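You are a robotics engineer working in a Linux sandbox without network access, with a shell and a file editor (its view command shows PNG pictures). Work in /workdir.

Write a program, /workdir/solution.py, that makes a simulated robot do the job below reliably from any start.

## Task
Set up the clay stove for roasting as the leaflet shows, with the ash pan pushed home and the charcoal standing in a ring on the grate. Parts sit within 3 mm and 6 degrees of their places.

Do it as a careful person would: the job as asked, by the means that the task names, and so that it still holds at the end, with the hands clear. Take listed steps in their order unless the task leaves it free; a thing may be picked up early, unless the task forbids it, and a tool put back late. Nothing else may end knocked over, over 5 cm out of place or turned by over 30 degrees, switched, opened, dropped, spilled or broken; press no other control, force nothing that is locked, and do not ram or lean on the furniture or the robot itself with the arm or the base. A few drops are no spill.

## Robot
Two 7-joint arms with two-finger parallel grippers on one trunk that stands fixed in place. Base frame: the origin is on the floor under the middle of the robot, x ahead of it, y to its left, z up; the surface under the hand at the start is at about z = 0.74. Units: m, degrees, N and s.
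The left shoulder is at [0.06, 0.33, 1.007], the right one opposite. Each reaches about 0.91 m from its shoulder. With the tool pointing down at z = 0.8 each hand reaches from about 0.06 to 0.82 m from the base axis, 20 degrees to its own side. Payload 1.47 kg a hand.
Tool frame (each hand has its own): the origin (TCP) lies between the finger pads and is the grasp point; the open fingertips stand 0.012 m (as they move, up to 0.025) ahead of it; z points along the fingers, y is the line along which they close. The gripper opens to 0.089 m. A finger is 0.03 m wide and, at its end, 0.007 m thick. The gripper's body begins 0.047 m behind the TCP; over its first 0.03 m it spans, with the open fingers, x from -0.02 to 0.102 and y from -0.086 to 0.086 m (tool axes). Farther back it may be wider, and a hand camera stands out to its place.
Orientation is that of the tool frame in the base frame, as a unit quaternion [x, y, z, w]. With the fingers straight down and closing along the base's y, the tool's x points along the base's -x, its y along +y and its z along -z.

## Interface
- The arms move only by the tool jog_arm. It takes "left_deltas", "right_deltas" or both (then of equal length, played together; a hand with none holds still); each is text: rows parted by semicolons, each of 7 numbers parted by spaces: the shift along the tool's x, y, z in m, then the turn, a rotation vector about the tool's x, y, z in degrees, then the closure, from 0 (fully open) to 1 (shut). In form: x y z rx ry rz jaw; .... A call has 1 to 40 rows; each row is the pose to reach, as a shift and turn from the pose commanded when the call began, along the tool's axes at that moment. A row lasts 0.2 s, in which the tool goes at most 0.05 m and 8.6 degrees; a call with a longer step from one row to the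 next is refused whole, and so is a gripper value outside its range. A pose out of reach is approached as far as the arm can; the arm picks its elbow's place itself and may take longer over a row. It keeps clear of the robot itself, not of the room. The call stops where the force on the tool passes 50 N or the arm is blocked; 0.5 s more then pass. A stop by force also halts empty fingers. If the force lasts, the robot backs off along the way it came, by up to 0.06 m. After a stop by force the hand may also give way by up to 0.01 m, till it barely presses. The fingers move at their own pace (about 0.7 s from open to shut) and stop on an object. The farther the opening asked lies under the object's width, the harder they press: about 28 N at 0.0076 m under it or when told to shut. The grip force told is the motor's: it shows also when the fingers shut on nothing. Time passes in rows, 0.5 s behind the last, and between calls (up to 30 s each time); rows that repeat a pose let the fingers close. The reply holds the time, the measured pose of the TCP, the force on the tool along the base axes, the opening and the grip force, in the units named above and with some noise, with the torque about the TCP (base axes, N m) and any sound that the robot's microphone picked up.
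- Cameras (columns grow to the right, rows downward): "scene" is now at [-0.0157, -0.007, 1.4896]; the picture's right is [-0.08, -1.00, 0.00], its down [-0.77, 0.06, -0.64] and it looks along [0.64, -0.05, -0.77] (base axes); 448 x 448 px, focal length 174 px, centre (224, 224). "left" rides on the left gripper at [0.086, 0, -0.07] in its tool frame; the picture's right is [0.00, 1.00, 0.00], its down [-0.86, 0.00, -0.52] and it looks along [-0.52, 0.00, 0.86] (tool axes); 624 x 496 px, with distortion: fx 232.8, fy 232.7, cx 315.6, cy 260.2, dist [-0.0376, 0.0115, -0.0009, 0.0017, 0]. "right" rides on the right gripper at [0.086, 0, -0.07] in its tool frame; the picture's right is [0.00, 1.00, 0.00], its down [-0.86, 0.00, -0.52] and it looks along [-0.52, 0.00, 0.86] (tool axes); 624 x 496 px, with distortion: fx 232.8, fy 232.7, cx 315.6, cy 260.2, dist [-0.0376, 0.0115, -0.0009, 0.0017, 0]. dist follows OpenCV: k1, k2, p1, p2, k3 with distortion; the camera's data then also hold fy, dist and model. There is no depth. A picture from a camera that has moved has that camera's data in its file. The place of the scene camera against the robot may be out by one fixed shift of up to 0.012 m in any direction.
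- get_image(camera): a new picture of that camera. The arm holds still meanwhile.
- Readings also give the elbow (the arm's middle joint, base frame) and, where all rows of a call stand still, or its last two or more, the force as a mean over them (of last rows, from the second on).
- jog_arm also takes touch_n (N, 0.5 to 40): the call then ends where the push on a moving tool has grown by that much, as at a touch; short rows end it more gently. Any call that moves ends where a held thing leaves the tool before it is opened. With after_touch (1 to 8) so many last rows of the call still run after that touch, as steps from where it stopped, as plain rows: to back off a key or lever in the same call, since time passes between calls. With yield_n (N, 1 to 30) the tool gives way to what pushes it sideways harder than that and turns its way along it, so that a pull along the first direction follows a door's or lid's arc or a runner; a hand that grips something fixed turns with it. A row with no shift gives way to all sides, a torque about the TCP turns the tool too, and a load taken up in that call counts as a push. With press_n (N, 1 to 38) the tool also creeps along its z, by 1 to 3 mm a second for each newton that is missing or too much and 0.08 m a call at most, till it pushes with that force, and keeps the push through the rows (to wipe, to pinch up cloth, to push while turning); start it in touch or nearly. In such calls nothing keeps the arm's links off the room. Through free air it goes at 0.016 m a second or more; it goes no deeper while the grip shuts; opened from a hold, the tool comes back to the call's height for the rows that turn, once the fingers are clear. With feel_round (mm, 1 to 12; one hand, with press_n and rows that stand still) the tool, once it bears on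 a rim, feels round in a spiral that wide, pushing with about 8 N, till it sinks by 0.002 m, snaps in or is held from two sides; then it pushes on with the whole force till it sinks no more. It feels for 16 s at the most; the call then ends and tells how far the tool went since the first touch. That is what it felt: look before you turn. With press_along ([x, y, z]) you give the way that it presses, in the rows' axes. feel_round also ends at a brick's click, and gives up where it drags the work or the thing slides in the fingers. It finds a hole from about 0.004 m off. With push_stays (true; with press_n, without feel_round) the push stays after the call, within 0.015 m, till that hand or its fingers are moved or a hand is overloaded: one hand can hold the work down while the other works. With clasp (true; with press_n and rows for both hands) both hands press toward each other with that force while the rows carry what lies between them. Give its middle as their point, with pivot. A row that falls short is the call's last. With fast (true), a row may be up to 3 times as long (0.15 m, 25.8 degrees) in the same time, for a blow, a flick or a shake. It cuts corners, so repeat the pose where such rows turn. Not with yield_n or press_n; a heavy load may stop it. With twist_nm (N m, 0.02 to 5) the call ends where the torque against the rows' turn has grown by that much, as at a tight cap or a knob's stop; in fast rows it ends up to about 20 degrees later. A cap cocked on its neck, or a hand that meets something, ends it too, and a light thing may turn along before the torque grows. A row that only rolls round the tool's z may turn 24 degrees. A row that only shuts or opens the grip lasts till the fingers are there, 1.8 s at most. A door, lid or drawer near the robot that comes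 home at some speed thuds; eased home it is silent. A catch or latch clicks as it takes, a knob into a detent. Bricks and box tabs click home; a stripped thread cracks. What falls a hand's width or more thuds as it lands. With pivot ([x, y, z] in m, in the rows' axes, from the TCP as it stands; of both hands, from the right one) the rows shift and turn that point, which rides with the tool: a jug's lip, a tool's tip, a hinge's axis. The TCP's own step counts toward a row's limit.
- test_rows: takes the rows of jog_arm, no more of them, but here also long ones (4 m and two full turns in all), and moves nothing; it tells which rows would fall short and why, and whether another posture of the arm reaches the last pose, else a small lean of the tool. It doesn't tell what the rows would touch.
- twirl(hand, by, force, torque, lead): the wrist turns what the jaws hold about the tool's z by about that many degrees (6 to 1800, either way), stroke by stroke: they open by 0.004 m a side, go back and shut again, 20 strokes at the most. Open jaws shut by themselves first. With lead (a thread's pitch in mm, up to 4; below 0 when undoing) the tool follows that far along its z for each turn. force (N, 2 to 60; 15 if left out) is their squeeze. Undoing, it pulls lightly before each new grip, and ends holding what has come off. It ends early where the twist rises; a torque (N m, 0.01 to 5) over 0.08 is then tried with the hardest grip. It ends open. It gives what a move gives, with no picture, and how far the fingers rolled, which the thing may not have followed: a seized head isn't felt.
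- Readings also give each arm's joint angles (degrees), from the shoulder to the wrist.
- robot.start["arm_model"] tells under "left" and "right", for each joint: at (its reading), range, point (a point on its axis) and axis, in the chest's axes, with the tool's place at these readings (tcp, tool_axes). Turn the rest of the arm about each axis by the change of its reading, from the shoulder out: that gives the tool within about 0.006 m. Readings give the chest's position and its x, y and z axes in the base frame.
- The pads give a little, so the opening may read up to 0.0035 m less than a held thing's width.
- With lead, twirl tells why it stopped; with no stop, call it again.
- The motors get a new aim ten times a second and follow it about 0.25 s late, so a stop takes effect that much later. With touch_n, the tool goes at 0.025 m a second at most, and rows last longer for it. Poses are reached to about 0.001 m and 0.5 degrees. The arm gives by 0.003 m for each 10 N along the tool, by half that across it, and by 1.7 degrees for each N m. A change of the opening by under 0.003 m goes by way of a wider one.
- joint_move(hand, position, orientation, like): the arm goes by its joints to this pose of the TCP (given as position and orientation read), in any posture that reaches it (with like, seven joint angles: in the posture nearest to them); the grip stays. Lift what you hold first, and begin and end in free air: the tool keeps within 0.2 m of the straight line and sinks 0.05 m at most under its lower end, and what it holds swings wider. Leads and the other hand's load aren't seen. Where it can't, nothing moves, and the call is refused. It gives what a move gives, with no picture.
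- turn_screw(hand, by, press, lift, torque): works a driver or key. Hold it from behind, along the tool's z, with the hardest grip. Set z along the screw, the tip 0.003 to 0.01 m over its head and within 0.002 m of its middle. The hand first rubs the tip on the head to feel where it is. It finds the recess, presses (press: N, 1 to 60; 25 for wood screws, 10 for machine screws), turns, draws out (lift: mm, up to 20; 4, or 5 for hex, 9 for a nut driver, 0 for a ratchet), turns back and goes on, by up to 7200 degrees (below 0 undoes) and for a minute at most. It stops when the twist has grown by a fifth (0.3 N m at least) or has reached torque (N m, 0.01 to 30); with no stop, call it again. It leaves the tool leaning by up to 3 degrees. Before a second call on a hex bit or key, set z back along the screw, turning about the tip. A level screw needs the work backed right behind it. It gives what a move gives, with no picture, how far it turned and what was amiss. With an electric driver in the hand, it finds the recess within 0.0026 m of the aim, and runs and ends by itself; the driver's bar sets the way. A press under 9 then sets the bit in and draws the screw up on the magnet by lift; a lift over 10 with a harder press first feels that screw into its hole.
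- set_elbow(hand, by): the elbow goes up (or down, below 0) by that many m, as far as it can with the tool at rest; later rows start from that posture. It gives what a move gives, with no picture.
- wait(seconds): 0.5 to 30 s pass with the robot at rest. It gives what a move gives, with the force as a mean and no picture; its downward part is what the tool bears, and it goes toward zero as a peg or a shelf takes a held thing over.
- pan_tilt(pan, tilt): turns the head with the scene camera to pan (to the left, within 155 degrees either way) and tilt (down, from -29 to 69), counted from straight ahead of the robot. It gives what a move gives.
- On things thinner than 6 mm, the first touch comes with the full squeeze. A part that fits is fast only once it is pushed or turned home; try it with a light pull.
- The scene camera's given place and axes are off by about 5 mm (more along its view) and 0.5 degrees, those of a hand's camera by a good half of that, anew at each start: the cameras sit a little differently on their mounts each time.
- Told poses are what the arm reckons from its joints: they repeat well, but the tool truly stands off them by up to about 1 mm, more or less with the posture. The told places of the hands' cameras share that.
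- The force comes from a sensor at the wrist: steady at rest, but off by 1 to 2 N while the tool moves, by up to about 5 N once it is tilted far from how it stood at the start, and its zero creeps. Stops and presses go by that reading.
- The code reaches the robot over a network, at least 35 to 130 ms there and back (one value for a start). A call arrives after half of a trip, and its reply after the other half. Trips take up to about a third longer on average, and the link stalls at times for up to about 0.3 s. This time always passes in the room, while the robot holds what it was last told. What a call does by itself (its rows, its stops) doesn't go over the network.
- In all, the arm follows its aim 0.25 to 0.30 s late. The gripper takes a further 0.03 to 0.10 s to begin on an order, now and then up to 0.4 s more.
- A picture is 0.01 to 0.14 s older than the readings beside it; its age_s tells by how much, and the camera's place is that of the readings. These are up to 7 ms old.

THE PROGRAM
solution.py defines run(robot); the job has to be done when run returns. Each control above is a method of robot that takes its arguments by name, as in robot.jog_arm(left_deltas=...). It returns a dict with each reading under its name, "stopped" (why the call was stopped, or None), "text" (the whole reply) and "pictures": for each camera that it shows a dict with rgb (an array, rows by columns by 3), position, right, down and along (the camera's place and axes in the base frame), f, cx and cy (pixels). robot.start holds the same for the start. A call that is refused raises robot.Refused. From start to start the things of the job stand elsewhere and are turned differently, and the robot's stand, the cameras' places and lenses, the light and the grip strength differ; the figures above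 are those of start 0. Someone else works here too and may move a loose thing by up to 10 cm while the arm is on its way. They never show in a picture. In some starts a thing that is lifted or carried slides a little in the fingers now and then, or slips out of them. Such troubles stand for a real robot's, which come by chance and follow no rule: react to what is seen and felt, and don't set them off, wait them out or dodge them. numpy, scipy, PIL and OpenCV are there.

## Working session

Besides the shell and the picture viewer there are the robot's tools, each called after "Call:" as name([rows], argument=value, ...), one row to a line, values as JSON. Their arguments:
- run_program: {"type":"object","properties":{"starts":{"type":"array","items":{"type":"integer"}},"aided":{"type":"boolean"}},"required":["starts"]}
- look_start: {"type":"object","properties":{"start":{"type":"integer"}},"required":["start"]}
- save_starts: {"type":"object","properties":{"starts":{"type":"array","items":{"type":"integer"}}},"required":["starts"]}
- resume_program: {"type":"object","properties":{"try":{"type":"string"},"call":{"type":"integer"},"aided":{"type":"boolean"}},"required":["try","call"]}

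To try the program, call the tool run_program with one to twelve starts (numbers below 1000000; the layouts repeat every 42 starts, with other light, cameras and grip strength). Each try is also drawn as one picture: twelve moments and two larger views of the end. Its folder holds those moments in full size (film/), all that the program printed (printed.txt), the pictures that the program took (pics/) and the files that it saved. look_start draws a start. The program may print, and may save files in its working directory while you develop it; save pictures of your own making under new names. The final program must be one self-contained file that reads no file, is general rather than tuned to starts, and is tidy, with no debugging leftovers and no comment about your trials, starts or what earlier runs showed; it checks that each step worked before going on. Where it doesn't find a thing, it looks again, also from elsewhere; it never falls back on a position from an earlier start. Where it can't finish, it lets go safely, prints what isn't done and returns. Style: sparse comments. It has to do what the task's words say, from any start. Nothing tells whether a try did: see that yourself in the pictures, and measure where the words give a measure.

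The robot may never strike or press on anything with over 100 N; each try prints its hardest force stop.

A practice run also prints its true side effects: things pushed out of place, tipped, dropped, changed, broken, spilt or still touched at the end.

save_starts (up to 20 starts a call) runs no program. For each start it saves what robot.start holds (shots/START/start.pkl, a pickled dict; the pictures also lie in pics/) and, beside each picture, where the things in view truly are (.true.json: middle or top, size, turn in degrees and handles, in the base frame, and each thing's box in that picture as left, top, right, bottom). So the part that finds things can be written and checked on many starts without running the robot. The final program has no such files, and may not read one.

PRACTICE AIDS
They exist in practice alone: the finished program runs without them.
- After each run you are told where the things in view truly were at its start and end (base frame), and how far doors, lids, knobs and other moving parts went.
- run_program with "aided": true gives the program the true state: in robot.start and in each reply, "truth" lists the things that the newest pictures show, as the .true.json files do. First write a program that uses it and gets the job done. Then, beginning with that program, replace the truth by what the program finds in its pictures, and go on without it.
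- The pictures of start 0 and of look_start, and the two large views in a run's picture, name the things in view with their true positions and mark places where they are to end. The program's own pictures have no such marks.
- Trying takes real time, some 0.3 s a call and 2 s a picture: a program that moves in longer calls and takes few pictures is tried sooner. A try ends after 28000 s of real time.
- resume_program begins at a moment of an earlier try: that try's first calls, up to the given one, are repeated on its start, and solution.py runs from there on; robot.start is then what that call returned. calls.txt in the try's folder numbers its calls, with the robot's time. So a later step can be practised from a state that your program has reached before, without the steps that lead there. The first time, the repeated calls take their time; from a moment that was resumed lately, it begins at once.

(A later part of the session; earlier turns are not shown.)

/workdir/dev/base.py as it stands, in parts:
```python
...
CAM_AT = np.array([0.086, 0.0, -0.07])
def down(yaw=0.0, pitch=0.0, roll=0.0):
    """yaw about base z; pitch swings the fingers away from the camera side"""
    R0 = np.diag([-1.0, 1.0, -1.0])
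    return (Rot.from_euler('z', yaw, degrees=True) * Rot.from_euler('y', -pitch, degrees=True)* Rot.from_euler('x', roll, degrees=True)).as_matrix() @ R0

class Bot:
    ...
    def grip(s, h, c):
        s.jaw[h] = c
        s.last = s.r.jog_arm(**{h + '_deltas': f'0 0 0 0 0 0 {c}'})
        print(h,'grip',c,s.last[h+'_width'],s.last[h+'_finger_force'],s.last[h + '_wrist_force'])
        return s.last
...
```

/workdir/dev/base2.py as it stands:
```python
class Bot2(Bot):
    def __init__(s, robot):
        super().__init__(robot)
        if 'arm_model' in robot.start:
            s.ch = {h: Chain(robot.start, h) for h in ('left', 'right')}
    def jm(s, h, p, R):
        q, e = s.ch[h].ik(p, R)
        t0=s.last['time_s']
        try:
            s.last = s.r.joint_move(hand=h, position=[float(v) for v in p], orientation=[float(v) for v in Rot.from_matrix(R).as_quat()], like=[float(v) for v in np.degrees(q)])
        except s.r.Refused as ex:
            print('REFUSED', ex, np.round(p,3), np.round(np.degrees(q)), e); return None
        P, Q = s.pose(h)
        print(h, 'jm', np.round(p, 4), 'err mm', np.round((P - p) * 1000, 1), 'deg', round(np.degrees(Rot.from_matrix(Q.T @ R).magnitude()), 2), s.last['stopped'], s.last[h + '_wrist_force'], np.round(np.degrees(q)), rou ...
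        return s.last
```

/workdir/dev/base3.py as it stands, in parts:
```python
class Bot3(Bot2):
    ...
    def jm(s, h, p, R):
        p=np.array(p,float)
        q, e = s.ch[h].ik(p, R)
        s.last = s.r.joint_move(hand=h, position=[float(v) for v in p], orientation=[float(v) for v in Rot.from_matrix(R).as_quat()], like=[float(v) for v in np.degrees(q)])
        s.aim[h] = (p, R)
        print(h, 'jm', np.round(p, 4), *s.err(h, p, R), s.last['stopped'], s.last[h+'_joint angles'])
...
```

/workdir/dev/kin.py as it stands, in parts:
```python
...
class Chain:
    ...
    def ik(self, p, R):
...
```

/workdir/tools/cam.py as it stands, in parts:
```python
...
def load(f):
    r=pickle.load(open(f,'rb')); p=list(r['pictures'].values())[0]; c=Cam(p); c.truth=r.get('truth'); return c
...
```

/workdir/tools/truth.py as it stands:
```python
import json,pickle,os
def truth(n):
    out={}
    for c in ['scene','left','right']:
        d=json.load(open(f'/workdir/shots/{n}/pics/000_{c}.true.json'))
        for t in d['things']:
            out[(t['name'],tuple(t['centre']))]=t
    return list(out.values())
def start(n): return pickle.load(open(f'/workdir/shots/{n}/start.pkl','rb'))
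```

View /workdir/v/a.png

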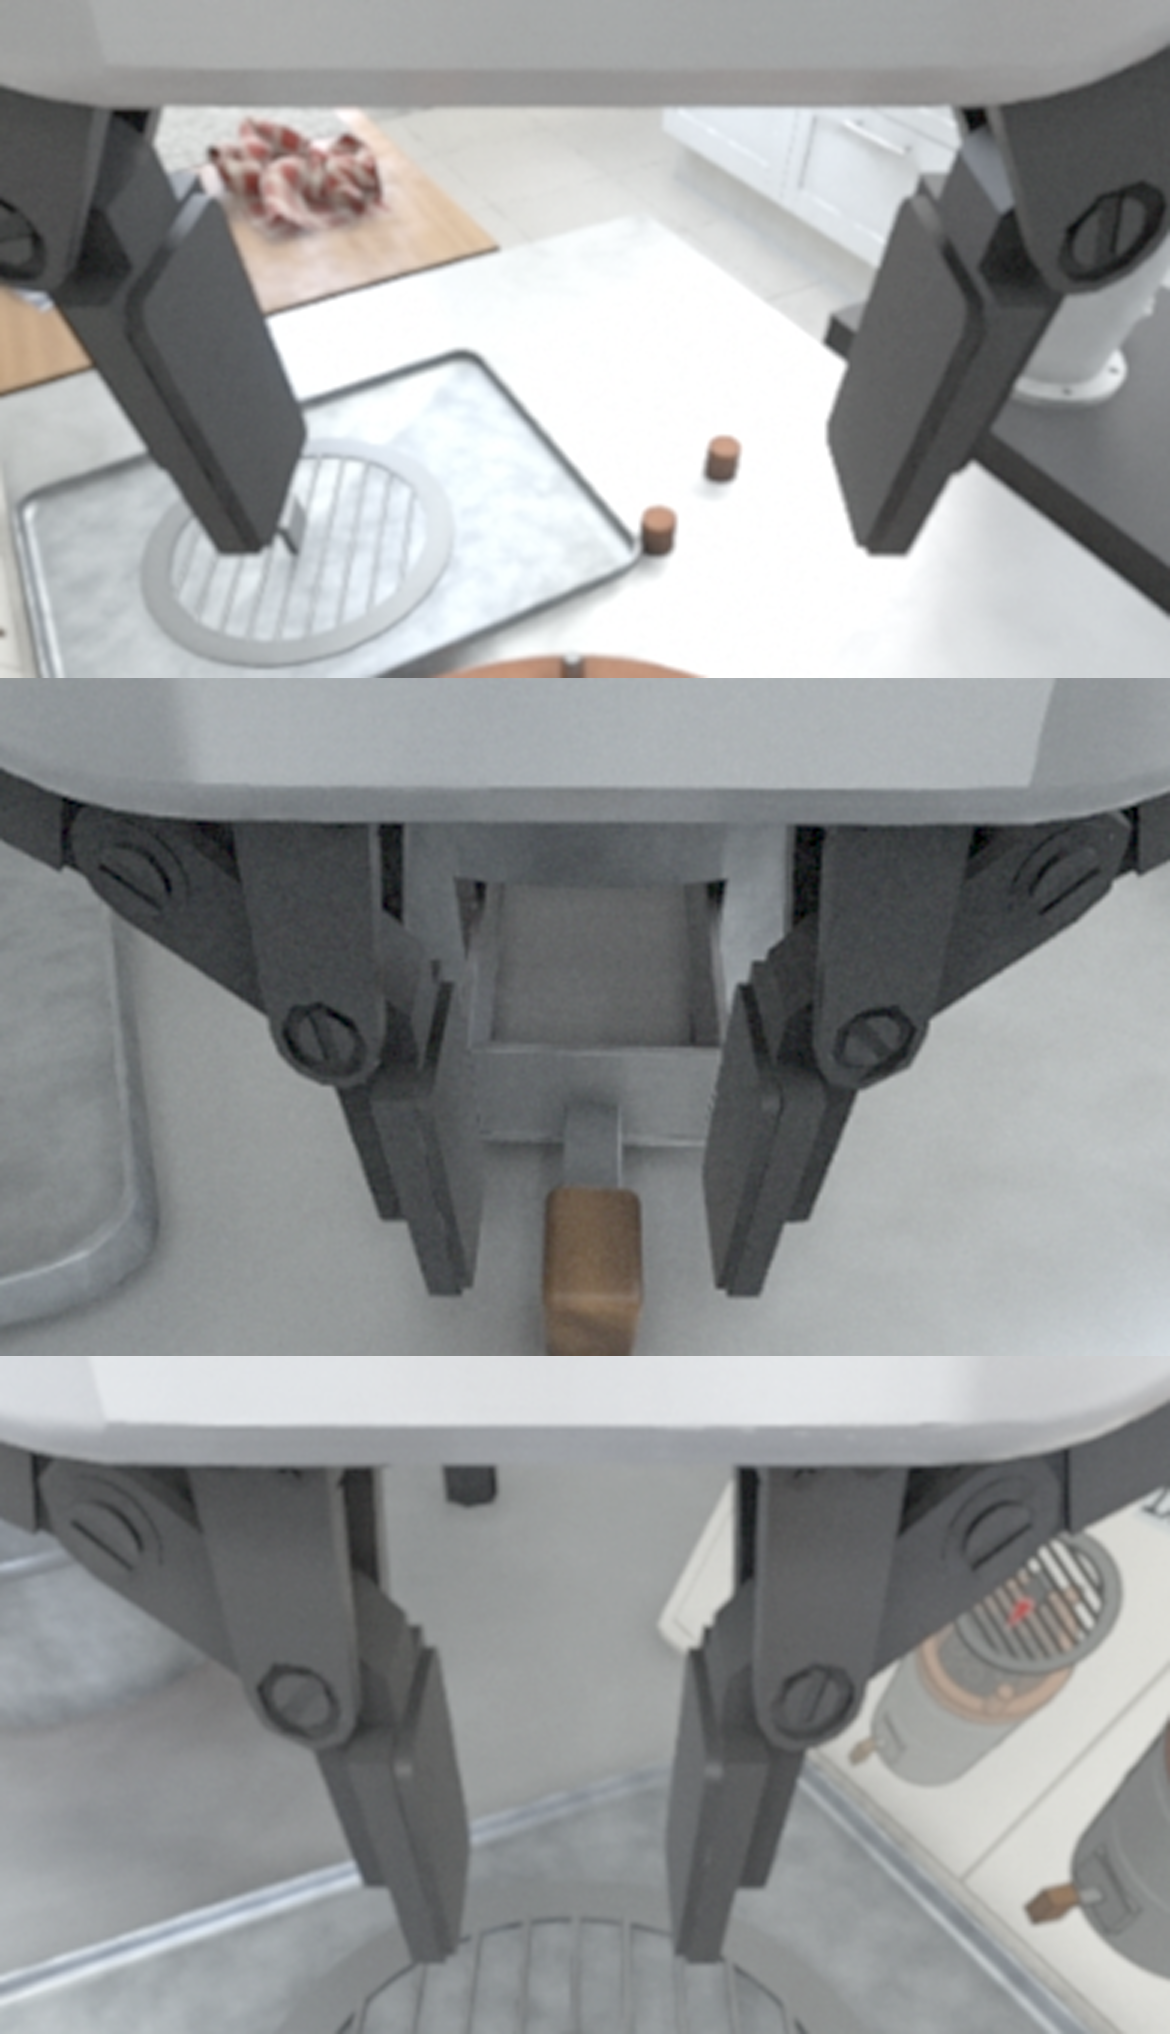

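```bash
cd /workdir; python - <<'E'
import sys; sys.path.insert(0,'tools')
from truth import *
import numpy as np, collections
D=collections.defaultdict(list)
for n in range(42):
    for t in truth(n): D[t['name']].append((n,t))
for k,v in D.items():
    c=np.array([t['centre'] for n,t in v if n!=5]); y=np.array([t['yaw'] for n,t in v])
    print(k,len(v),c.min(0),c.max(0),'yaw',np.percentile(y,[0,10,50,90,100]),v[0][1]['size'], [t['centre'] for n,t in v if n==5][:1])
print([ (n,t['centre'],t['yaw']) for n,t in D.get('leaflet',[])][:42])
print([(n,len([t for t in truth(n) if t['name']=='charcoal briquette']),len([t for t in truth(n) if t['name']=='pot rest'])) for n in range(42)])
s=start(0); print(s.keys())
print([(n,start(n)['left_position'],start(n)['right_position']) for n in (1,2,5,9)])
E
```

```text
clay stove 42 [ 0.409 -0.136  0.821] [0.756 0.17  0.821] yaw [-180.  -169.5  -56.    84.   171. ] [0.198, 0.198, 0.162] [[0.609, 0.307, 0.821]]
ash pan 42 [ 0.419 -0.01   0.753] [0.884 0.367 0.758] yaw [-178.   -97.7  -90.    76.9  162. ] [0.056, 0.178, 0.026] [[0.732, 0.546, 0.758]]
clay grate 42 [0.622 0.234 0.762] [0.791 0.491 0.762] yaw [-177.   -94.8  -88.5  112.6  180. ] [0.128, 0.128, 0.034] [[0.75, 0.674, 0.762]]
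charcoal briquette 248 [ 0.286 -0.245  0.767] [0.845 0.625 0.772] yaw [-180.  -140.6   24.5  148.   179. ] [0.031, 0.036, 0.055] [[0.59, 0.458, 0.767]]
pot rest 125 [ 0.334 -0.609  0.752] [0.804 0.187 0.759] yaw [-179.  -135.2   14.   154.6  178. ] [0.025, 0.025, 0.024] [[0.471, -0.076, 0.757]]
round grill 42 [ 0.547 -0.493  0.759] [ 0.717 -0.186  0.759] yaw [-179.   -94.8  -88.5   88.9  173. ] [0.196, 0.196, 0.028] [[0.636, -0.014, 0.759]]
charcoal tray 20 [0.604 0.203 0.747] [0.672 0.425 0.747] yaw [-94.  -91.2 -90.  -87.9 -83. ] [0.26, 0.34, 0.014] [[0.662, 0.628, 0.747]]
grill tray 15 [ 0.589 -0.425  0.747] [ 0.672 -0.225  0.747] yaw [-99.  -91.2 -90.  -86.8   0. ] [0.26, 0.34, 0.014] [[0.604, -0.018, 0.747]]
[]
[(0, 6, 3), (1, 6, 3), (2, 6, 3), (3, 6, 3), (4, 6, 3), (5, 5, 3), (6, 6, 3), (7, 6, 3), (8, 6, 3), (9, 6, 3), (10, 6, 2), (11, 6, 3), (12, 6, 3), (13, 6, 3), (14, 5, 3), (15, 6, 3), (16, 6, 3), (17, 6, 3), (18, 6, 3), (19, 6, 3), (20, 6, 3), (21, 6, 3), (22, 6, 3), (23, 6, 3), (24, 6, 3), (25, 5, 3), (26, 6, 3), (27, 6, 3), (28, 6, 3), (29, 6, 3), (30, 5, 3), (31, 6, 3), (32, 6, 3), (33, 6, 3), (34, 6, 3), (35, 6, 3), (36, 6, 3), (37, 6, 3), (38, 6, 3), (39, 6, 3), (40, 6, 3), (41, 6, 3)]
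dict_keys(['stopped', 'text', 'time_s', 'left_position', 'left_orientation', 'left_wrist_force', 'left_moment', 'left_width', 'left_finger_force', 'left_joint angles', 'left_elbow', 'right_position', 'right_orientation', 'right_wrist_force', 'right_moment', 'right_width', 'right_finger_force', 'right_joint angles', 'right_elbow', 'chest position', 'chest axes', 'head pan, tilt', 'pictures', 'arm_model'])
[(1, [0.4452, 0.1277, 1.0595], [0.3545, -0.1659, 1.1379]), (2, [0.3585, 0.1578, 1.1152], [0.4206, -0.1939, 1.045]), (5, [0.4665, 0.4268, 1.0941], [0.4628, -0.0128, 1.0438]), (9, [0.3951, 0.2415, 1.0604], [0.3788, -0.1002, 1.1131])]
```

```bash
cd /workdir; ls runs/009_start0/pics | head -12; cat runs/009_start0/pics/$(ls runs/009_start0/pics | grep json | sed -n 8p); head -20 runs/009_start0/calls.txt | cut -c1-200; df -h . | tail -1; python - <<'E'
import pickle
r=pickle.load(open('runs/009_start0/shot_002_pandoor.pkl','rb'))
print(r.keys(), r['taken'], r['text'][:600]); print({k:v for k,v in r['pictures']['left'].items() if k!='rgb'}); print(set(t['name'] for t in r['truth']))
E
```

```text
000_left.json
000_left.png
000_right.json
000_right.png
000_scene.json
000_scene.png
029_scene.json
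029_scene.png
032_scene.json
032_scene.png
035_scene.json
035_scene.png
{"position": [-0.0154, -0.0071, 1.4896], "right": [-0.0809, -0.9967, 0.0], "down": [-0.7683, 0.0624, -0.637], "along": [0.6349, -0.0515, -0.7709], "f": 174.0, "cx": 224.0, "cy": 224.0, "age_s": 0.035}1 1.8 s joint_move
2 2.6 s jog_arm
3 3.4 s jog_arm
4 4.2 s jog_arm
5 5.0 s jog_arm
6 6.2 s jog_arm
7 7.4 s jog_arm
8 8.2 s jog_arm
9 9.0 s jog_arm
10 10.2 s jog_arm
11 11.2 s jog_arm
12 13.0 s jog_arm
13 16.4 s jog_arm
14 17.4 s jog_arm
15 19.0 s jog_arm
16 21.3 s joint_move
17 22.3 s jog_arm
18 26.3 s jog_arm
19 27.4 s wait
20 28.6 s jog_arm
/dev/vda        252G  2.0G   80G   3% /
dict_keys(['stopped', 'text', 'taken', 'truth', 'pictures'])  taken
{'position': array([0.2232, 0.0925, 0.8593]), 'right': array([ 4.250e-01,  9.051e-01, -7.000e-04]), 'down': array([ 0.7751, -0.3636,  0.5168]), 'along': array([ 0.4676, -0.2202, -0.8561]), 'f': 232.8, 'cx': 315.6, 'cy': 260.2, 'fy': 232.7, 'dist': array([-0.0376,  0.0115, -0.0009,  0.0017,  0.    ]), 'model': 'radial', 'age_s': 0.022}
{'round grill', 'clay grate', 'ash pan', 'pot rest', 'charcoal tray', 'clay stove', 'charcoal briquette'}
```

```bash
cd /workdir; cat > dev/e6.py <<'E'
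def U(a): return np.array([math.cos(math.radians(a)), math.sin(math.radians(a)), 0])
Z=np.array([0,0,1.0])
def run(robot):
    b = Bot3(robot)
    import builtins
    globals()['print']=lambda *a,**k: None
    S=np.array([t for t in robot.start['truth'] if t['name']=='clay stove'][0]['centre'])*[1,1,0]
    log=[]
    def rec(h,tag,r):
        p=dict(r['pictures'][h]); p['rgb']=cv2.imencode('.png',p['rgb'])[1]
        log.append(dict(hand=h,tag=tag,pic=p,truth=r['truth'],read={k:v for k,v in b.last.items() if k not in('pictures','truth','text')}))
    for h in ('left','right'): rec(h,'start',robot.start)
    def view(h,tag,c,yaw,pitch,jaw=None):
        R=down(yaw,pitch); p=np.array(c)-R@CAM_AT
        q,e=b.ch[h].ik(p,R)
        if e>0.002: builtins.print('no ik',h,tag,round(e,3)); return
        try: b.jm(h,p,R)
        except robot.Refused as ex: builtins.print('refused',h,tag,str(ex)[:100]); return
        if b.last['stopped']: builtins.print(h,tag,b.last['stopped'])
        if jaw is not None and jaw!=b.jaw[h]: b.grip(h,jaw)
        rec(h,tag,robot.get_image(camera=h))
    for h,s in (('left',1),('right',-1)):
        view(h,'V1',[0.40,s*0.50,1.17],-s*90,-10)
    for h,s in (('left',1),('right',-1)):
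        sh=np.array([0.06,0.33*s,0])
        view(h,'V2',[0.74,s*0.40,1.16],180,-25,0.55)
        view(h,'V3',[0.74,s*0.06,1.16],180-s*22,-25,0.0)
        az=math.degrees(math.atan2(*(S-sh)[1::-1]))
        view(h,'S0',S+1.10*Z,az+180,-28,0.0)
        view(h,'S1',S+1.10*Z-0.05*U(az+90),az+90,-10,0.9)
        view(h,'S2',S+1.10*Z-0.05*U(az-90),az-90,-10,0.55)
        view(h,'V4',[0.42,s*0.15,1.15],180-s*30,-20,0.0)
        view(h,'park',[0.28,s*0.58,1.15],-s*90,0)
    pickle.dump(dict(log=log,scene=robot.start['pictures']['scene'],truth=robot.start['truth']),open('log.pkl','wb'))
E
cat dev/base.py dev/kin.py dev/base2.py dev/base3.py dev/e6.py > solution.py
```

```text
(no output)
```

Call:
run_program(starts=[44,46,47,50,55,57,60,66,68,80,83,75], aided=true)

```text
start 44: the program ran to its end; ended at 34 s after 28 calls; force stops 0; side effects: none; picture: runs/010_start44/film.png
truly, at the start (base frame, m): clay stove middle [0.655, -0.006, 0.821], turned -17.0 degrees; ash pan middle [0.848, -0.011, 0.753], turned 16.0 degrees; clay grate middle [0.719, 0.335, 0.762], turned -87.0 degrees; charcoal briquette middle [0.531, 0.168, 0.772], turned 79.0 degrees; charcoal briquette middle [0.614, 0.214, 0.772], turned -51.0 degrees; charcoal briquette middle [0.498, 0.472, 0.767], turned -82.0 degrees; charcoal briquette middle [0.413, 0.223, 0.767], turned 168.0 degrees; charcoal briquette middle [0.533, 0.235, 0.772], turned 47.0 degrees; charcoal briquette middle [0.472, 0.288, 0.767], turned -177.0 degrees; pot rest middle [0.491, -0.147, 0.752], turned -109.0 degrees; pot rest middle [0.522, -0.337, 0.757], turned 111.0 degrees; pot rest middle [0.659, -0.229, 0.752], turned -124.0 degrees; round grill middle [0.712, -0.371, 0.759], turned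 -88.0 degrees; charcoal tray middle [0.672, 0.275, 0.747], turned -90.0 degrees
truly, at the end (base frame, m): clay stove middle [0.655, -0.006, 0.821], turned -17.0 degrees; ash pan middle [0.848, -0.011, 0.753], turned 16.0 degrees; clay grate middle [0.719, 0.335, 0.762], turned -87.0 degrees; charcoal briquette middle [0.531, 0.168, 0.772], turned 79.0 degrees; charcoal briquette middle [0.614, 0.214, 0.772], turned -51.0 degrees; charcoal briquette middle [0.498, 0.472, 0.767], turned -82.0 degrees; charcoal briquette middle [0.413, 0.223, 0.767], turned 168.0 degrees; charcoal briquette middle [0.533, 0.235, 0.772], turned 47.0 degrees; charcoal briquette middle [0.472, 0.288, 0.767], turned -177.0 degrees; pot rest middle [0.491, -0.147, 0.752], turned -109.0 degrees; pot rest middle [0.522, -0.337, 0.757], turned 111.0 degrees; pot rest middle [0.659, -0.229, 0.752], turned -124.0 degrees; round grill middle [0.712, -0.371, 0.759], turned -88.0 degrees
no ik left S1 0.014
no ik left S2 0.014
no ik right S1 0.007
no ik right S2 0.007

start 46: the program ran to its end; ended at 48 s after 35 calls; force stops 0; side effects: none; picture: runs/010_start46/film.png
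truly, at the start (base frame, m): clay stove middle [0.613, -0.131, 0.821], turned -90.0 degrees; ash pan middle [0.717, 0.197, 0.758], turned -87.0 degrees; clay grate middle [0.639, 0.323, 0.762], turned -67.0 degrees; charcoal briquette middle [0.395, 0.364, 0.767], turned -49.0 degrees; charcoal briquette middle [0.845, -0.006, 0.767], turned 43.0 degrees; charcoal briquette middle [0.484, 0.059, 0.767], turned 25.0 degrees; charcoal briquette middle [0.582, 0.08, 0.767], turned 160.0 degrees; charcoal briquette middle [0.505, 0.331, 0.772], turned -72.0 degrees; charcoal briquette middle [0.416, 0.079, 0.767], turned 119.0 degrees; pot rest middle [0.676, -0.286, 0.759], turned -127.0 degrees; pot rest middle [0.425, -0.169, 0.752], turned -73.0 degrees; pot rest middle [0.371, -0.321, 0.752], turned -179.0 degrees; round grill middle [0.641, -0.382, 0.759], turned 1.0 degrees; charcoal tray middle [0.644, 0.276, 0.747], turned -87.0 degrees
truly, at the end (base frame, m): clay stove middle [0.613, -0.131, 0.821], turned -90.0 degrees; ash pan middle [0.717, 0.197, 0.758], turned -87.0 degrees; clay grate middle [0.639, 0.323, 0.762], turned -67.0 degrees; charcoal briquette middle [0.395, 0.364, 0.767], turned -49.0 degrees; charcoal briquette middle [0.845, -0.006, 0.767], turned 43.0 degrees; charcoal briquette middle [0.484, 0.059, 0.767], turned 25.0 degrees; charcoal briquette middle [0.582, 0.08, 0.767], turned 160.0 degrees; charcoal briquette middle [0.505, 0.331, 0.772], turned -72.0 degrees; charcoal briquette middle [0.416, 0.079, 0.767], turned 119.0 degrees; pot rest middle [0.676, -0.286, 0.759], turned -127.0 degrees; pot rest middle [0.425, -0.169, 0.752], turned -73.0 degrees; pot rest middle [0.371, -0.321, 0.752], turned -179.0 degrees; round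 grill middle [0.641, -0.382, 0.759], turned 1.0 degrees
no ik left S1 0.048
no ik left S2 0.048

start 47: the program ran to its end; ended at 51 s after 35 calls; force stops 0; side effects: none; picture: runs/010_start47/film.png
truly, at the start (base frame, m): clay stove middle [0.608, 0.307, 0.821], turned -178.0 degrees; ash pan middle [0.732, 0.546, 0.758], turned -90.0 degrees; clay grate middle [0.75, 0.674, 0.762], turned -90.0 degrees; charcoal briquette middle [0.59, 0.458, 0.767], turned 88.0 degrees; charcoal briquette middle [0.537, 0.531, 0.772], turned -139.0 degrees; charcoal briquette middle [0.457, 0.372, 0.767], turned 71.0 degrees; charcoal briquette middle [0.571, 0.682, 0.772], turned 10.0 degrees; charcoal briquette middle [0.384, 0.387, 0.767], turned -115.0 degrees; pot rest middle [0.471, -0.076, 0.757], turned -107.0 degrees; pot rest middle [0.42, 0.213, 0.752], turned -71.0 degrees; pot rest middle [0.47, 0.097, 0.757], turned -96.0 degrees; round grill middle [0.636, -0.014, 0.759], turned -9.0 degrees; grill tray middle [0.604, -0.018, 0.747], turned -92.0 degrees
truly, at the end (base frame, m): clay stove middle [0.608, 0.307, 0.821], turned -178.0 degrees; ash pan middle [0.732, 0.546, 0.758], turned -90.0 degrees; clay grate middle [0.75, 0.674, 0.762], turned -90.0 degrees; charcoal briquette middle [0.757, 0.356, 0.767], turned -176.0 degrees; charcoal briquette middle [0.59, 0.458, 0.767], turned 88.0 degrees; charcoal briquette middle [0.537, 0.531, 0.772], turned -139.0 degrees; charcoal briquette middle [0.457, 0.372, 0.767], turned 71.0 degrees; charcoal briquette middle [0.571, 0.682, 0.772], turned 10.0 degrees; charcoal briquette middle [0.384, 0.387, 0.767], turned -115.0 degrees; pot rest middle [0.471, -0.076, 0.757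], turned -107.0 degrees; pot rest middle [0.42, 0.213, 0.752], turned -71.0 degrees; pot rest middle [0.47, 0.097, 0.757], turned -96.0 degrees; round grill middle [0.636, -0.014, 0.759], turned -9.0 degrees; red napkin middle [0.483, -0.508, 0.757], its own corners [[0.414, -0.429, 0.741], [0.411, -0.582, 0.741], [0.549, -0.557, 0.741], [0.531, -0.419, 0.743]], 28% lying open
no ik right S1 0.16
no ik right S2 0.16

start 50: the program ran to its end; ended at 62 s after 42 calls; force stops 0; side effects: none; picture: runs/010_start50/film.png
truly, at the start (base frame, m): clay stove middle [0.547, 0.044, 0.821], turned -58.0 degrees; ash pan middle [0.876, 0.127, 0.753], turned -59.0 degrees; clay grate middle [0.774, 0.349, 0.762], turned 39.0 degrees; charcoal briquette middle [0.439, 0.282, 0.767], turned 121.0 degrees; charcoal briquette middle [0.43, 0.385, 0.767], turned -127.0 degrees; charcoal briquette middle [0.609, 0.442, 0.772], turned -166.0 degrees; charcoal briquette middle [0.551, 0.42, 0.772], turned 122.0 degrees; charcoal briquette middle [0.747, 0.152, 0.767], turned 172.0 degrees; charcoal briquette middle [0.564, 0.225, 0.767], turned 58.0 degrees; pot rest middle [0.65, -0.457, 0.752], turned 7.0 degrees; pot rest middle [0.74, -0.102, 0.752], turned 127.0 degrees; pot rest middle [0.414, -0.182, 0.752], turned -70.0 degrees; round grill middle [0.696, -0.258, 0.759], turned 2.0 degrees
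truly, at the end (base frame, m): clay stove middle [0.547, 0.044, 0.821], turned -58.0 degrees; ash pan middle [0.876, 0.127, 0.753], turned -59.0 degrees; clay grate middle [0.774, 0.349, 0.762], turned 39.0 degrees; charcoal briquette middle [0.439, 0.282, 0.767], turned 121.0 degrees; charcoal briquette middle [0.43, 0.385, 0.767], turned -127.0 degrees; charcoal briquette middle [0.609, 0.442, 0.772], turned -166.0 degrees; charcoal briquette middle [0.551, 0.42, 0.772], turned 122.0 degrees; charcoal briquette middle [0.747, 0.152, 0.767], turned 172.0 degrees; charcoal briquette middle [0.564, 0.225, 0.767], turned 58.0 degrees; pot rest middle [0.65, -0.457, 0.752], turned 7.0 degrees; pot rest middle [0.74, -0.102, 0.752], turned 127.0 degrees; pot rest middle [0.414, -0.182, 0.752], turned -70.0 degrees; round grill middle [0.696, -0.258, 0.759], turned 2.0 degrees

start 55: the program ran to its end; ended at 64 s after 42 calls; force stops 0; side effects: none; picture: runs/010_start55/film.png
truly, at the start (base frame, m): clay stove middle [0.567, -0.053, 0.821], turned -180.0 degrees; ash pan middle [0.8, -0.009, 0.753], turned 104.0 degrees; clay grate middle [0.738, 0.317, 0.762], turned 180.0 degrees; charcoal briquette middle [0.577, 0.283, 0.772], turned -133.0 degrees; charcoal briquette middle [0.844, 0.465, 0.767], turned -66.0 degrees; charcoal briquette middle [0.802, 0.092, 0.767], turned 28.0 degrees; charcoal briquette middle [0.567, 0.373, 0.772], turned -52.0 degrees; charcoal briquette middle [0.459, 0.122, 0.767], turned 78.0 degrees; charcoal briquette middle [0.602, 0.096, 0.767], turned -31.0 degrees; pot rest middle [0.67, -0.183, 0.752], turned -81.0 degrees; pot rest middle [0.555, -0.394, 0.757], turned 87.0 degrees; pot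 rest middle [0.45, -0.329, 0.752], turned 41.0 degrees; round grill middle [0.701, -0.367, 0.759], turned -92.0 degrees
truly, at the end (base frame, m): clay stove middle [0.567, -0.053, 0.821], turned -180.0 degrees; ash pan middle [0.8, -0.009, 0.753], turned 104.0 degrees; clay grate middle [0.738, 0.317, 0.762], turned 180.0 degrees; charcoal briquette middle [0.577, 0.283, 0.772], turned -133.0 degrees; charcoal briquette middle [0.844, 0.465, 0.767], turned -66.0 degrees; charcoal briquette middle [0.802, 0.092, 0.767], turned 28.0 degrees; charcoal briquette middle [0.567, 0.373, 0.772], turned -52.0 degrees; charcoal briquette middle [0.459, 0.122, 0.767], turned 78.0 degrees; charcoal briquette middle [0.602, 0.096, 0.767], turned -31.0 degrees; pot rest middle [0.67, -0.183, 0.752], turned -81.0 degrees; pot rest middle [0.555, -0.394, 0.757], turned 87.0 degrees; pot rest middle [0.45, -0.329, 0.752], turned 41.0 degrees; round grill middle [0.701, -0.367, 0.759], turned -92.0 degrees

start 57: the program ran to its end; ended at 40 s after 28 calls; force stops 0; side effects: none; picture: runs/010_start57/film.png
truly, at the start (base frame, m): clay stove middle [0.736, 0.169, 0.821], turned 82.0 degrees; ash pan middle [0.53, 0.044, 0.753], turned -9.0 degrees; clay grate middle [0.71, 0.47, 0.762], turned -90.0 degrees; charcoal briquette middle [0.362, 0.367, 0.767], turned -71.0 degrees; charcoal briquette middle [0.329, 0.441, 0.767], turned 69.0 degrees; charcoal briquette middle [0.745, 0.362, 0.772], turned 27.0 degrees; charcoal briquette middle [0.612, 0.333, 0.772], turned 9.0 degrees; charcoal briquette middle [0.405, 0.307, 0.767], turned 144.0 degrees; charcoal briquette middle [0.55, 0.279, 0.767], turned 31.0 degrees; pot rest middle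 [0.444, 0.112, 0.752], turned -115.0 degrees; pot rest middle [0.374, 0.015, 0.752], turned 43.0 degrees; pot rest middle [0.339, -0.256, 0.752], turned 158.0 degrees; round grill middle [0.636, -0.186, 0.759], turned 11.0 degrees; grill tray middle [0.606, -0.216, 0.747], turned -91.0 degrees
truly, at the end (base frame, m): clay stove middle [0.736, 0.169, 0.821], turned 82.0 degrees; ash pan middle [0.53, 0.044, 0.753], turned -9.0 degrees; clay grate middle [0.71, 0.47, 0.762], turned -90.0 degrees; charcoal briquette middle [0.362, 0.367, 0.767], turned -71.0 degrees; charcoal briquette middle [0.329, 0.441, 0.767], turned 69.0 degrees; charcoal briquette middle [0.745, 0.362, 0.772], turned 27.0 degrees; charcoal briquette middle [0.612, 0.333, 0.772], turned 9.0 degrees; charcoal briquette middle [0.405, 0.307, 0.767], turned 144.0 degrees; charcoal briquette middle [0.55, 0.279, 0.767], turned 31.0 degrees; pot rest middle [0.444, 0.112, 0.752], turned -115.0 degrees; pot rest middle [0.374, 0.015, 0.752], turned 43.0 degrees; pot rest middle [0.339, -0.256, 0.752], turned 158.0 degrees; round grill middle [0.636, -0.186, 0.759], turned 11.0 degrees; red napkin middle [0.482, -0.708, 0.757], its own corners [[0.414, -0.629, 0.741], [0.411, -0.782, 0.741], [0.549, -0.757, 0.741], [0.531, -0.619, 0.743]], 28% lying open
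no ik left S1 0.024
no ik left S2 0.024
no ik right S1 0.16
no ik right S2 0.16

start 60: the program ran to its end; ended at 60 s after 42 calls; force stops 0; side effects: none; picture: runs/010_start60/film.png
truly, at the start (base frame, m): clay stove middle [0.574, -0.081, 0.821], turned 84.0 degrees; ash pan middle [0.619, 0.184, 0.758], turned -98.0 degrees; clay grate middle [0.733, 0.325, 0.762], turned -177.0 degrees; charcoal briquette middle [0.678, 0.457, 0.767], turned -78.0 degrees; charcoal briquette middle [0.408, 0.004, 0.767], turned -142.0 degrees; charcoal briquette middle [0.811, 0.002, 0.767], turned 64.0 degrees; charcoal briquette middle [0.494, 0.068, 0.767], turned 94.0 degrees; charcoal briquette middle [0.361, 0.135, 0.767], turned 111.0 degrees; charcoal briquette middle [0.721, -0.026, 0.767], turned 160.0 degrees; pot rest middle [0.334, -0.272, 0.752], turned -14.0 degrees; pot rest middle [0.372, -0.09, 0.752], turned -60.0 degrees; pot rest middle [0.454, -0.231, 0.752], turned 9.0 degrees; round grill middle [0.62, -0.391, 0.759], turned 115.0 degrees; charcoal tray middle [0.638, 0.266, 0.747], turned -88.0 degrees; grill tray middle [0.615, -0.409, 0.747], turned -90.0 degrees
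truly, at the end (base frame, m): clay stove middle [0.574, -0.081, 0.821], turned 84.0 degrees; ash pan middle [0.619, 0.184, 0.758], turned -98.0 degrees; clay grate middle [0.733, 0.325, 0.762], turned -177.0 degrees; charcoal briquette middle [0.678, 0.457, 0.767], turned -78.0 degrees; charcoal briquette middle [0.408, 0.004, 0.767], turned -142.0 degrees; charcoal briquette middle [0.811, 0.002, 0.767], turned 64.0 degrees; charcoal briquette middle [0.494, 0.068, 0.767], turned 94.0 degrees; charcoal briquette middle [0.361, 0.135, 0.767], turned 111.0 degrees; charcoal briquette middle [0.721, -0.026, 0.767], turned 160.0 degrees; pot rest middle [0.334, -0.272, 0.752], turned -14.0 degrees; pot rest middle [0.372, -0.09, 0.752], turned -60.0 degrees; pot rest middle [0.454, -0.231, 0.752], turned 9.0 degrees; round grill middle [0.62, -0.391, 0.759], turned 115.0 degrees

start 66: the program ran to its end; ended at 63 s after 42 calls; force stops 0; side effects: none; picture: runs/010_start66/film.png
truly, at the start (base frame, m): clay stove middle [0.409, -0.039, 0.821], turned -22.0 degrees; ash pan middle [0.884, 0.065, 0.753], turned 77.0 degrees; clay grate middle [0.764, 0.255, 0.762], turned 82.0 degrees; charcoal briquette middle [0.58, 0.217, 0.772], turned 133.0 degrees; charcoal briquette middle [0.698, -0.06, 0.767], turned 95.0 degrees; charcoal briquette middle [0.472, 0.285, 0.767], turned 60.0 degrees; charcoal briquette middle [0.644, 0.122, 0.767], turned -96.0 degrees; charcoal briquette middle [0.678, 0.481, 0.767], turned 43.0 degrees; charcoal briquette middle [0.744, 0.364, 0.772], turned -46.0 degrees; pot rest middle [0.631, -0.085, 0.752], turned 141.0 degrees; pot rest middle [0.804, -0.164, 0.752], turned -46.0 degrees;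 pot rest middle [0.543, -0.214, 0.752], turned 54.0 degrees; round grill middle [0.69, -0.388, 0.759], turned -93.0 degrees; grill tray middle [0.645, -0.386, 0.747], turned -93.0 degrees
truly, at the end (base frame, m): clay stove middle [0.409, -0.039, 0.821], turned -22.0 degrees; ash pan middle [0.884, 0.065, 0.753], turned 77.0 degrees; clay grate middle [0.764, 0.255, 0.762], turned 82.0 degrees; charcoal briquette middle [0.58, 0.217, 0.772], turned 133.0 degrees; charcoal briquette middle [0.698, -0.06, 0.767], turned 95.0 degrees; charcoal briquette middle [0.472, 0.285, 0.767], turned 60.0 degrees; charcoal briquette middle [0.644, 0.122, 0.767], turned -96.0 degrees; charcoal briquette middle [0.678, 0.481, 0.767], turned 43.0 degrees; charcoal briquette middle [0.744, 0.364, 0.772], turned -46.0 degrees; pot rest middle [0.804, -0.164, 0.752], turned -46.0 degrees; pot rest middle [0.543, -0.214, 0.752], turned 54.0 degrees; round grill middle [0.69, -0.388, 0.759], turned -93.0 degrees

start 68: the program ran to its end; ended at 64 s after 42 calls; force stops 0; side effects: none; picture: runs/010_start68/film.png
truly, at the start (base frame, m): clay stove middle [0.446, -0.093, 0.821], turned -86.0 degrees; ash pan middle [0.845, 0.035, 0.753], turned 95.0 degrees; clay grate middle [0.679, 0.279, 0.762], turned 24.0 degrees; charcoal briquette middle [0.609, -0.015, 0.767], turned -144.0 degrees; charcoal briquette middle [0.662, 0.126, 0.772], turned 47.0 degrees; charcoal briquette middle [0.404, 0.209, 0.767], turned 44.0 degrees; charcoal briquette middle [0.577, 0.41, 0.767], turned 100.0 degrees; charcoal briquette middle [0.524, 0.12, 0.772], turned -128.0 degrees; charcoal briquette middle [0.795, -0.127, 0.767], turned -57.0 degrees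; pot rest middle [0.614, -0.186, 0.752], turned 48.0 degrees; pot rest middle [0.678, -0.219, 0.752], turned 102.0 degrees; pot rest middle [0.637, -0.282, 0.752], turned 15.0 degrees; round grill middle [0.547, -0.493, 0.759], turned -135.0 degrees
truly, at the end (base frame, m): clay stove middle [0.446, -0.093, 0.821], turned -86.0 degrees; ash pan middle [0.845, 0.035, 0.753], turned 95.0 degrees; clay grate middle [0.679, 0.279, 0.762], turned 24.0 degrees; charcoal briquette middle [0.609, -0.015, 0.767], turned -144.0 degrees; charcoal briquette middle [0.662, 0.126, 0.772], turned 47.0 degrees; charcoal briquette middle [0.404, 0.209, 0.767], turned 44.0 degrees; charcoal briquette middle [0.577, 0.41, 0.767], turned 100.0 degrees; charcoal briquette middle [0.524, 0.12, 0.772], turned -128.0 degrees; charcoal briquette middle [0.795, -0.127, 0.767], turned -57.0 degrees; pot rest middle [0.614, -0.186, 0.752], turned 48.0 degrees; pot rest middle [0.678, -0.219, 0.752], turned 102.0 degrees; pot rest middle [0.637, -0.282, 0.752], turned 15.0 degrees; round grill middle [0.547, -0.493, 0.759], turned -135.0 degrees

start 80: the program ran to its end; ended at 34 s after 28 calls; force stops 0; side effects: none; picture: runs/010_start80/film.png
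truly, at the start (base frame, m): clay stove middle [0.756, -0.043, 0.821], turned 83.0 degrees; ash pan middle [0.698, 0.138, 0.758], turned -86.0 degrees; clay grate middle [0.71, 0.27, 0.762], turned -90.0 degrees; charcoal briquette middle [0.434, 0.059, 0.767], turned 177.0 degrees; charcoal briquette middle [0.406, 0.134, 0.767], turned -64.0 degrees; charcoal briquette middle [0.557, 0.41, 0.767], turned -114.0 degrees; charcoal briquette middle [0.563, 0.208, 0.772], turned 99.0 degrees; charcoal briquette middle [0.581, -0.033, 0.767], turned 166.0 degrees; charcoal briquette middle [0.443, -0.245, 0.767], turned 37.0 degrees; pot rest middle [0.458, 0.011, 0.752], turned -3.0 degrees; pot rest middle [0.441, -0.089, 0.752], turned -116.0 degrees; pot rest middle [0.38, -0.46, 0.752], turned 71.0 degrees; round grill middle [0.664, -0.437, 0.759], turned -90.0 degrees; charcoal tray middle [0.622, 0.225, 0.747], turned -90.0 degrees; grill tray middle [0.619, -0.437, 0.747], turned -90.0 degrees
truly, at the end (base frame, m): clay stove middle [0.756, -0.043, 0.821], turned 83.0 degrees; ash pan middle [0.698, 0.138, 0.758], turned -86.0 degrees; clay grate middle [0.71, 0.27, 0.762], turned -90.0 degrees; charcoal briquette middle [0.434, 0.059, 0.767], turned 177.0 degrees; charcoal briquette middle [0.406, 0.134, 0.767], turned -64.0 degrees; charcoal briquette middle [0.557, 0.41, 0.767], turned -114.0 degrees; charcoal briquette middle [0.563, 0.208, 0.772], turned 99.0 degrees; charcoal briquette middle [0.581, -0.033, 0.767], turned 166.0 degrees; charcoal briquette middle [0.443, -0.245, 0.767], turned 37.0 degrees; pot rest middle [0.458, 0.011, 0.752], turned -3.0 degrees; pot rest middle [0.441, -0.089, 0.752], turned -116.0 degrees; pot rest middle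 [0.38, -0.46, 0.752], turned 71.0 degrees; round grill middle [0.664, -0.437, 0.759], turned -90.0 degrees
no ik left S1 0.112
no ik left S2 0.112
no ik right S1 0.078
no ik right S2 0.078

start 83: the program ran to its end; ended at 61 s after 42 calls; force stops 0; side effects: none; picture: runs/010_start83/film.png
truly, at the start (base frame, m): clay stove middle [0.614, 0.05, 0.821], turned -93.0 degrees; ash pan middle [0.823, 0.107, 0.753], turned 162.0 degrees; clay grate middle [0.728, 0.379, 0.762], turned -15.0 degrees; charcoal briquette middle [0.634, 0.607, 0.767], turned -156.0 degrees; charcoal briquette middle [0.446, 0.221, 0.767], turned -116.0 degrees; charcoal briquette middle [0.457, -0.038, 0.767], turned -178.0 degrees; charcoal briquette middle [0.6, 0.255, 0.772], turned 148.0 degrees; charcoal briquette middle [0.46, 0.082, 0.767], turned -39.0 degrees; charcoal briquette middle [0.465, 0.373, 0.767], turned 64.0 degrees; pot rest middle [0.691, -0.111, 0.752], turned 95.0 degrees; pot rest middle [0.509, -0.27, 0.757], turned 53.0 degrees; pot rest middle [0.534, -0.124, 0.752], turned -127.0 degrees; round grill middle [0.704, -0.295, 0.759], turned -91.0 degrees
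truly, at the end (base frame, m): clay stove middle [0.614, 0.05, 0.821], turned -93.0 degrees; ash pan middle [0.823, 0.107, 0.753], turned 162.0 degrees; clay grate middle [0.728, 0.379, 0.762], turned -15.0 degrees; charcoal briquette middle [0.634, 0.607, 0.767], turned -156.0 degrees; charcoal briquette middle [0.446, 0.221, 0.767], turned -116.0 degrees; charcoal briquette middle [0.457, -0.038, 0.767], turned -178.0 degrees; charcoal briquette middle [0.6, 0.255, 0.772], turned 148.0 degrees; charcoal briquette middle [0.46, 0.082, 0.767], turned -39.0 degrees; charcoal briquette middle [0.465, 0.373, 0.767], turned 64.0 degrees; pot rest middle [0.691, -0.111, 0.752], turned 95.0 degrees; pot rest middle [0.509, -0.27, 0.757], turned 53.0 degrees; pot rest middle [0.534, -0.124, 0.752], turned -127.0 degrees; round grill middle [0.704, -0.295, 0.759], turned -91.0 degrees

start 75: the program ran to its end; ended at 61 s after 42 calls; force stops 0; side effects: none; picture: runs/010_start75/film.png
truly, at the start (base frame, m): clay stove middle [0.559, 0.107, 0.821], turned -2.0 degrees; ash pan middle [0.691, 0.292, 0.758], turned -90.0 degrees; clay grate middle [0.71, 0.42, 0.762], turned -90.0 degrees; charcoal briquette middle [0.491, 0.364, 0.772], turned -117.0 degrees; charcoal briquette middle [0.478, 0.299, 0.772], turned 130.0 degrees; charcoal briquette middle [0.765, 0.104, 0.767], turned 128.0 degrees; charcoal briquette middle [0.743, 0.554, 0.767], turned 120.0 degrees; charcoal briquette middle [0.348, 0.069, 0.767], turned -110.0 degrees; charcoal briquette middle [0.773, 0.194, 0.767], turned -176.0 degrees; pot rest middle [0.467, -0.051, 0.752], turned -163.0 degrees; pot rest middle [0.346, -0.029, 0.752], turned 161.0 degrees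; pot rest middle [0.341, -0.156, 0.752], turned 178.0 degrees; round grill middle [0.617, -0.222, 0.759], turned -169.0 degrees; grill tray middle [0.614, -0.236, 0.747], turned -92.0 degrees; charcoal tray middle [0.622, 0.375, 0.747], turned -90.0 degrees
truly, at the end (base frame, m): clay stove middle [0.559, 0.107, 0.821], turned -2.0 degrees; ash pan middle [0.691, 0.292, 0.758], turned -90.0 degrees; clay grate middle [0.71, 0.42, 0.762], turned -90.0 degrees; charcoal briquette middle [0.491, 0.364, 0.772], turned -117.0 degrees; charcoal briquette middle [0.478, 0.299, 0.772], turned 130.0 degrees; charcoal briquette middle [0.765, 0.104, 0.767], turned 128.0 degrees; charcoal briquette middle [0.743, 0.554, 0.767], turned 120.0 degrees; charcoal briquette middle [0.348, 0.069, 0.767], turned -110.0 degrees; charcoal briquette middle [0.773, 0.194, 0.767], turned -176.0 degrees; pot rest middle [0.467, -0.051, 0.752], turned -163.0 degrees; pot rest middle [0.346, -0.029, 0.752], turned 161.0 degrees; pot rest middle [0.341, -0.156, 0.752], turned 178.0 degrees; round grill middle [0.617, -0.222, 0.759], turned -169.0 degrees
```

```bash
cd /workdir; cat > tools/showl.py <<'E'
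import sys,cv2,numpy as np,pickle
# showl.py out scale cols log.pkl idx...
out,sc,cols=sys.argv[1],float(sys.argv[2]),int(sys.argv[3])
L=pickle.load(open(sys.argv[4],'rb'))['log']
idx=[int(a) for a in sys.argv[5:]] or range(len(L))
ims=[]
for i in idx:
    im=cv2.imdecode(L[i]['pic']['rgb'],1)[::-1,::-1,::-1]
    im=cv2.resize(im,None,fx=sc,fy=sc,interpolation=cv2.INTER_CUBIC if sc>=1 else cv2.INTER_AREA)
    cv2.putText(im,f"{i} {L[i]['hand'][0]} {L[i]['tag']}",(5,16),0,0.55,(0,255,255),2); ims.append(im)
while len(ims)%cols: ims.append(np.zeros_like(ims[0]))
cv2.imwrite(out,np.vstack([np.hstack(ims[i:i+cols]) for i in range(0,len(ims),cols)]))
E
python tools/showl.py v/a.png 0.75 4 runs/010_start50/log.pkl 0 1 2 3 4 5 6 9 11 12 13 16
```

```text
(no output)
```

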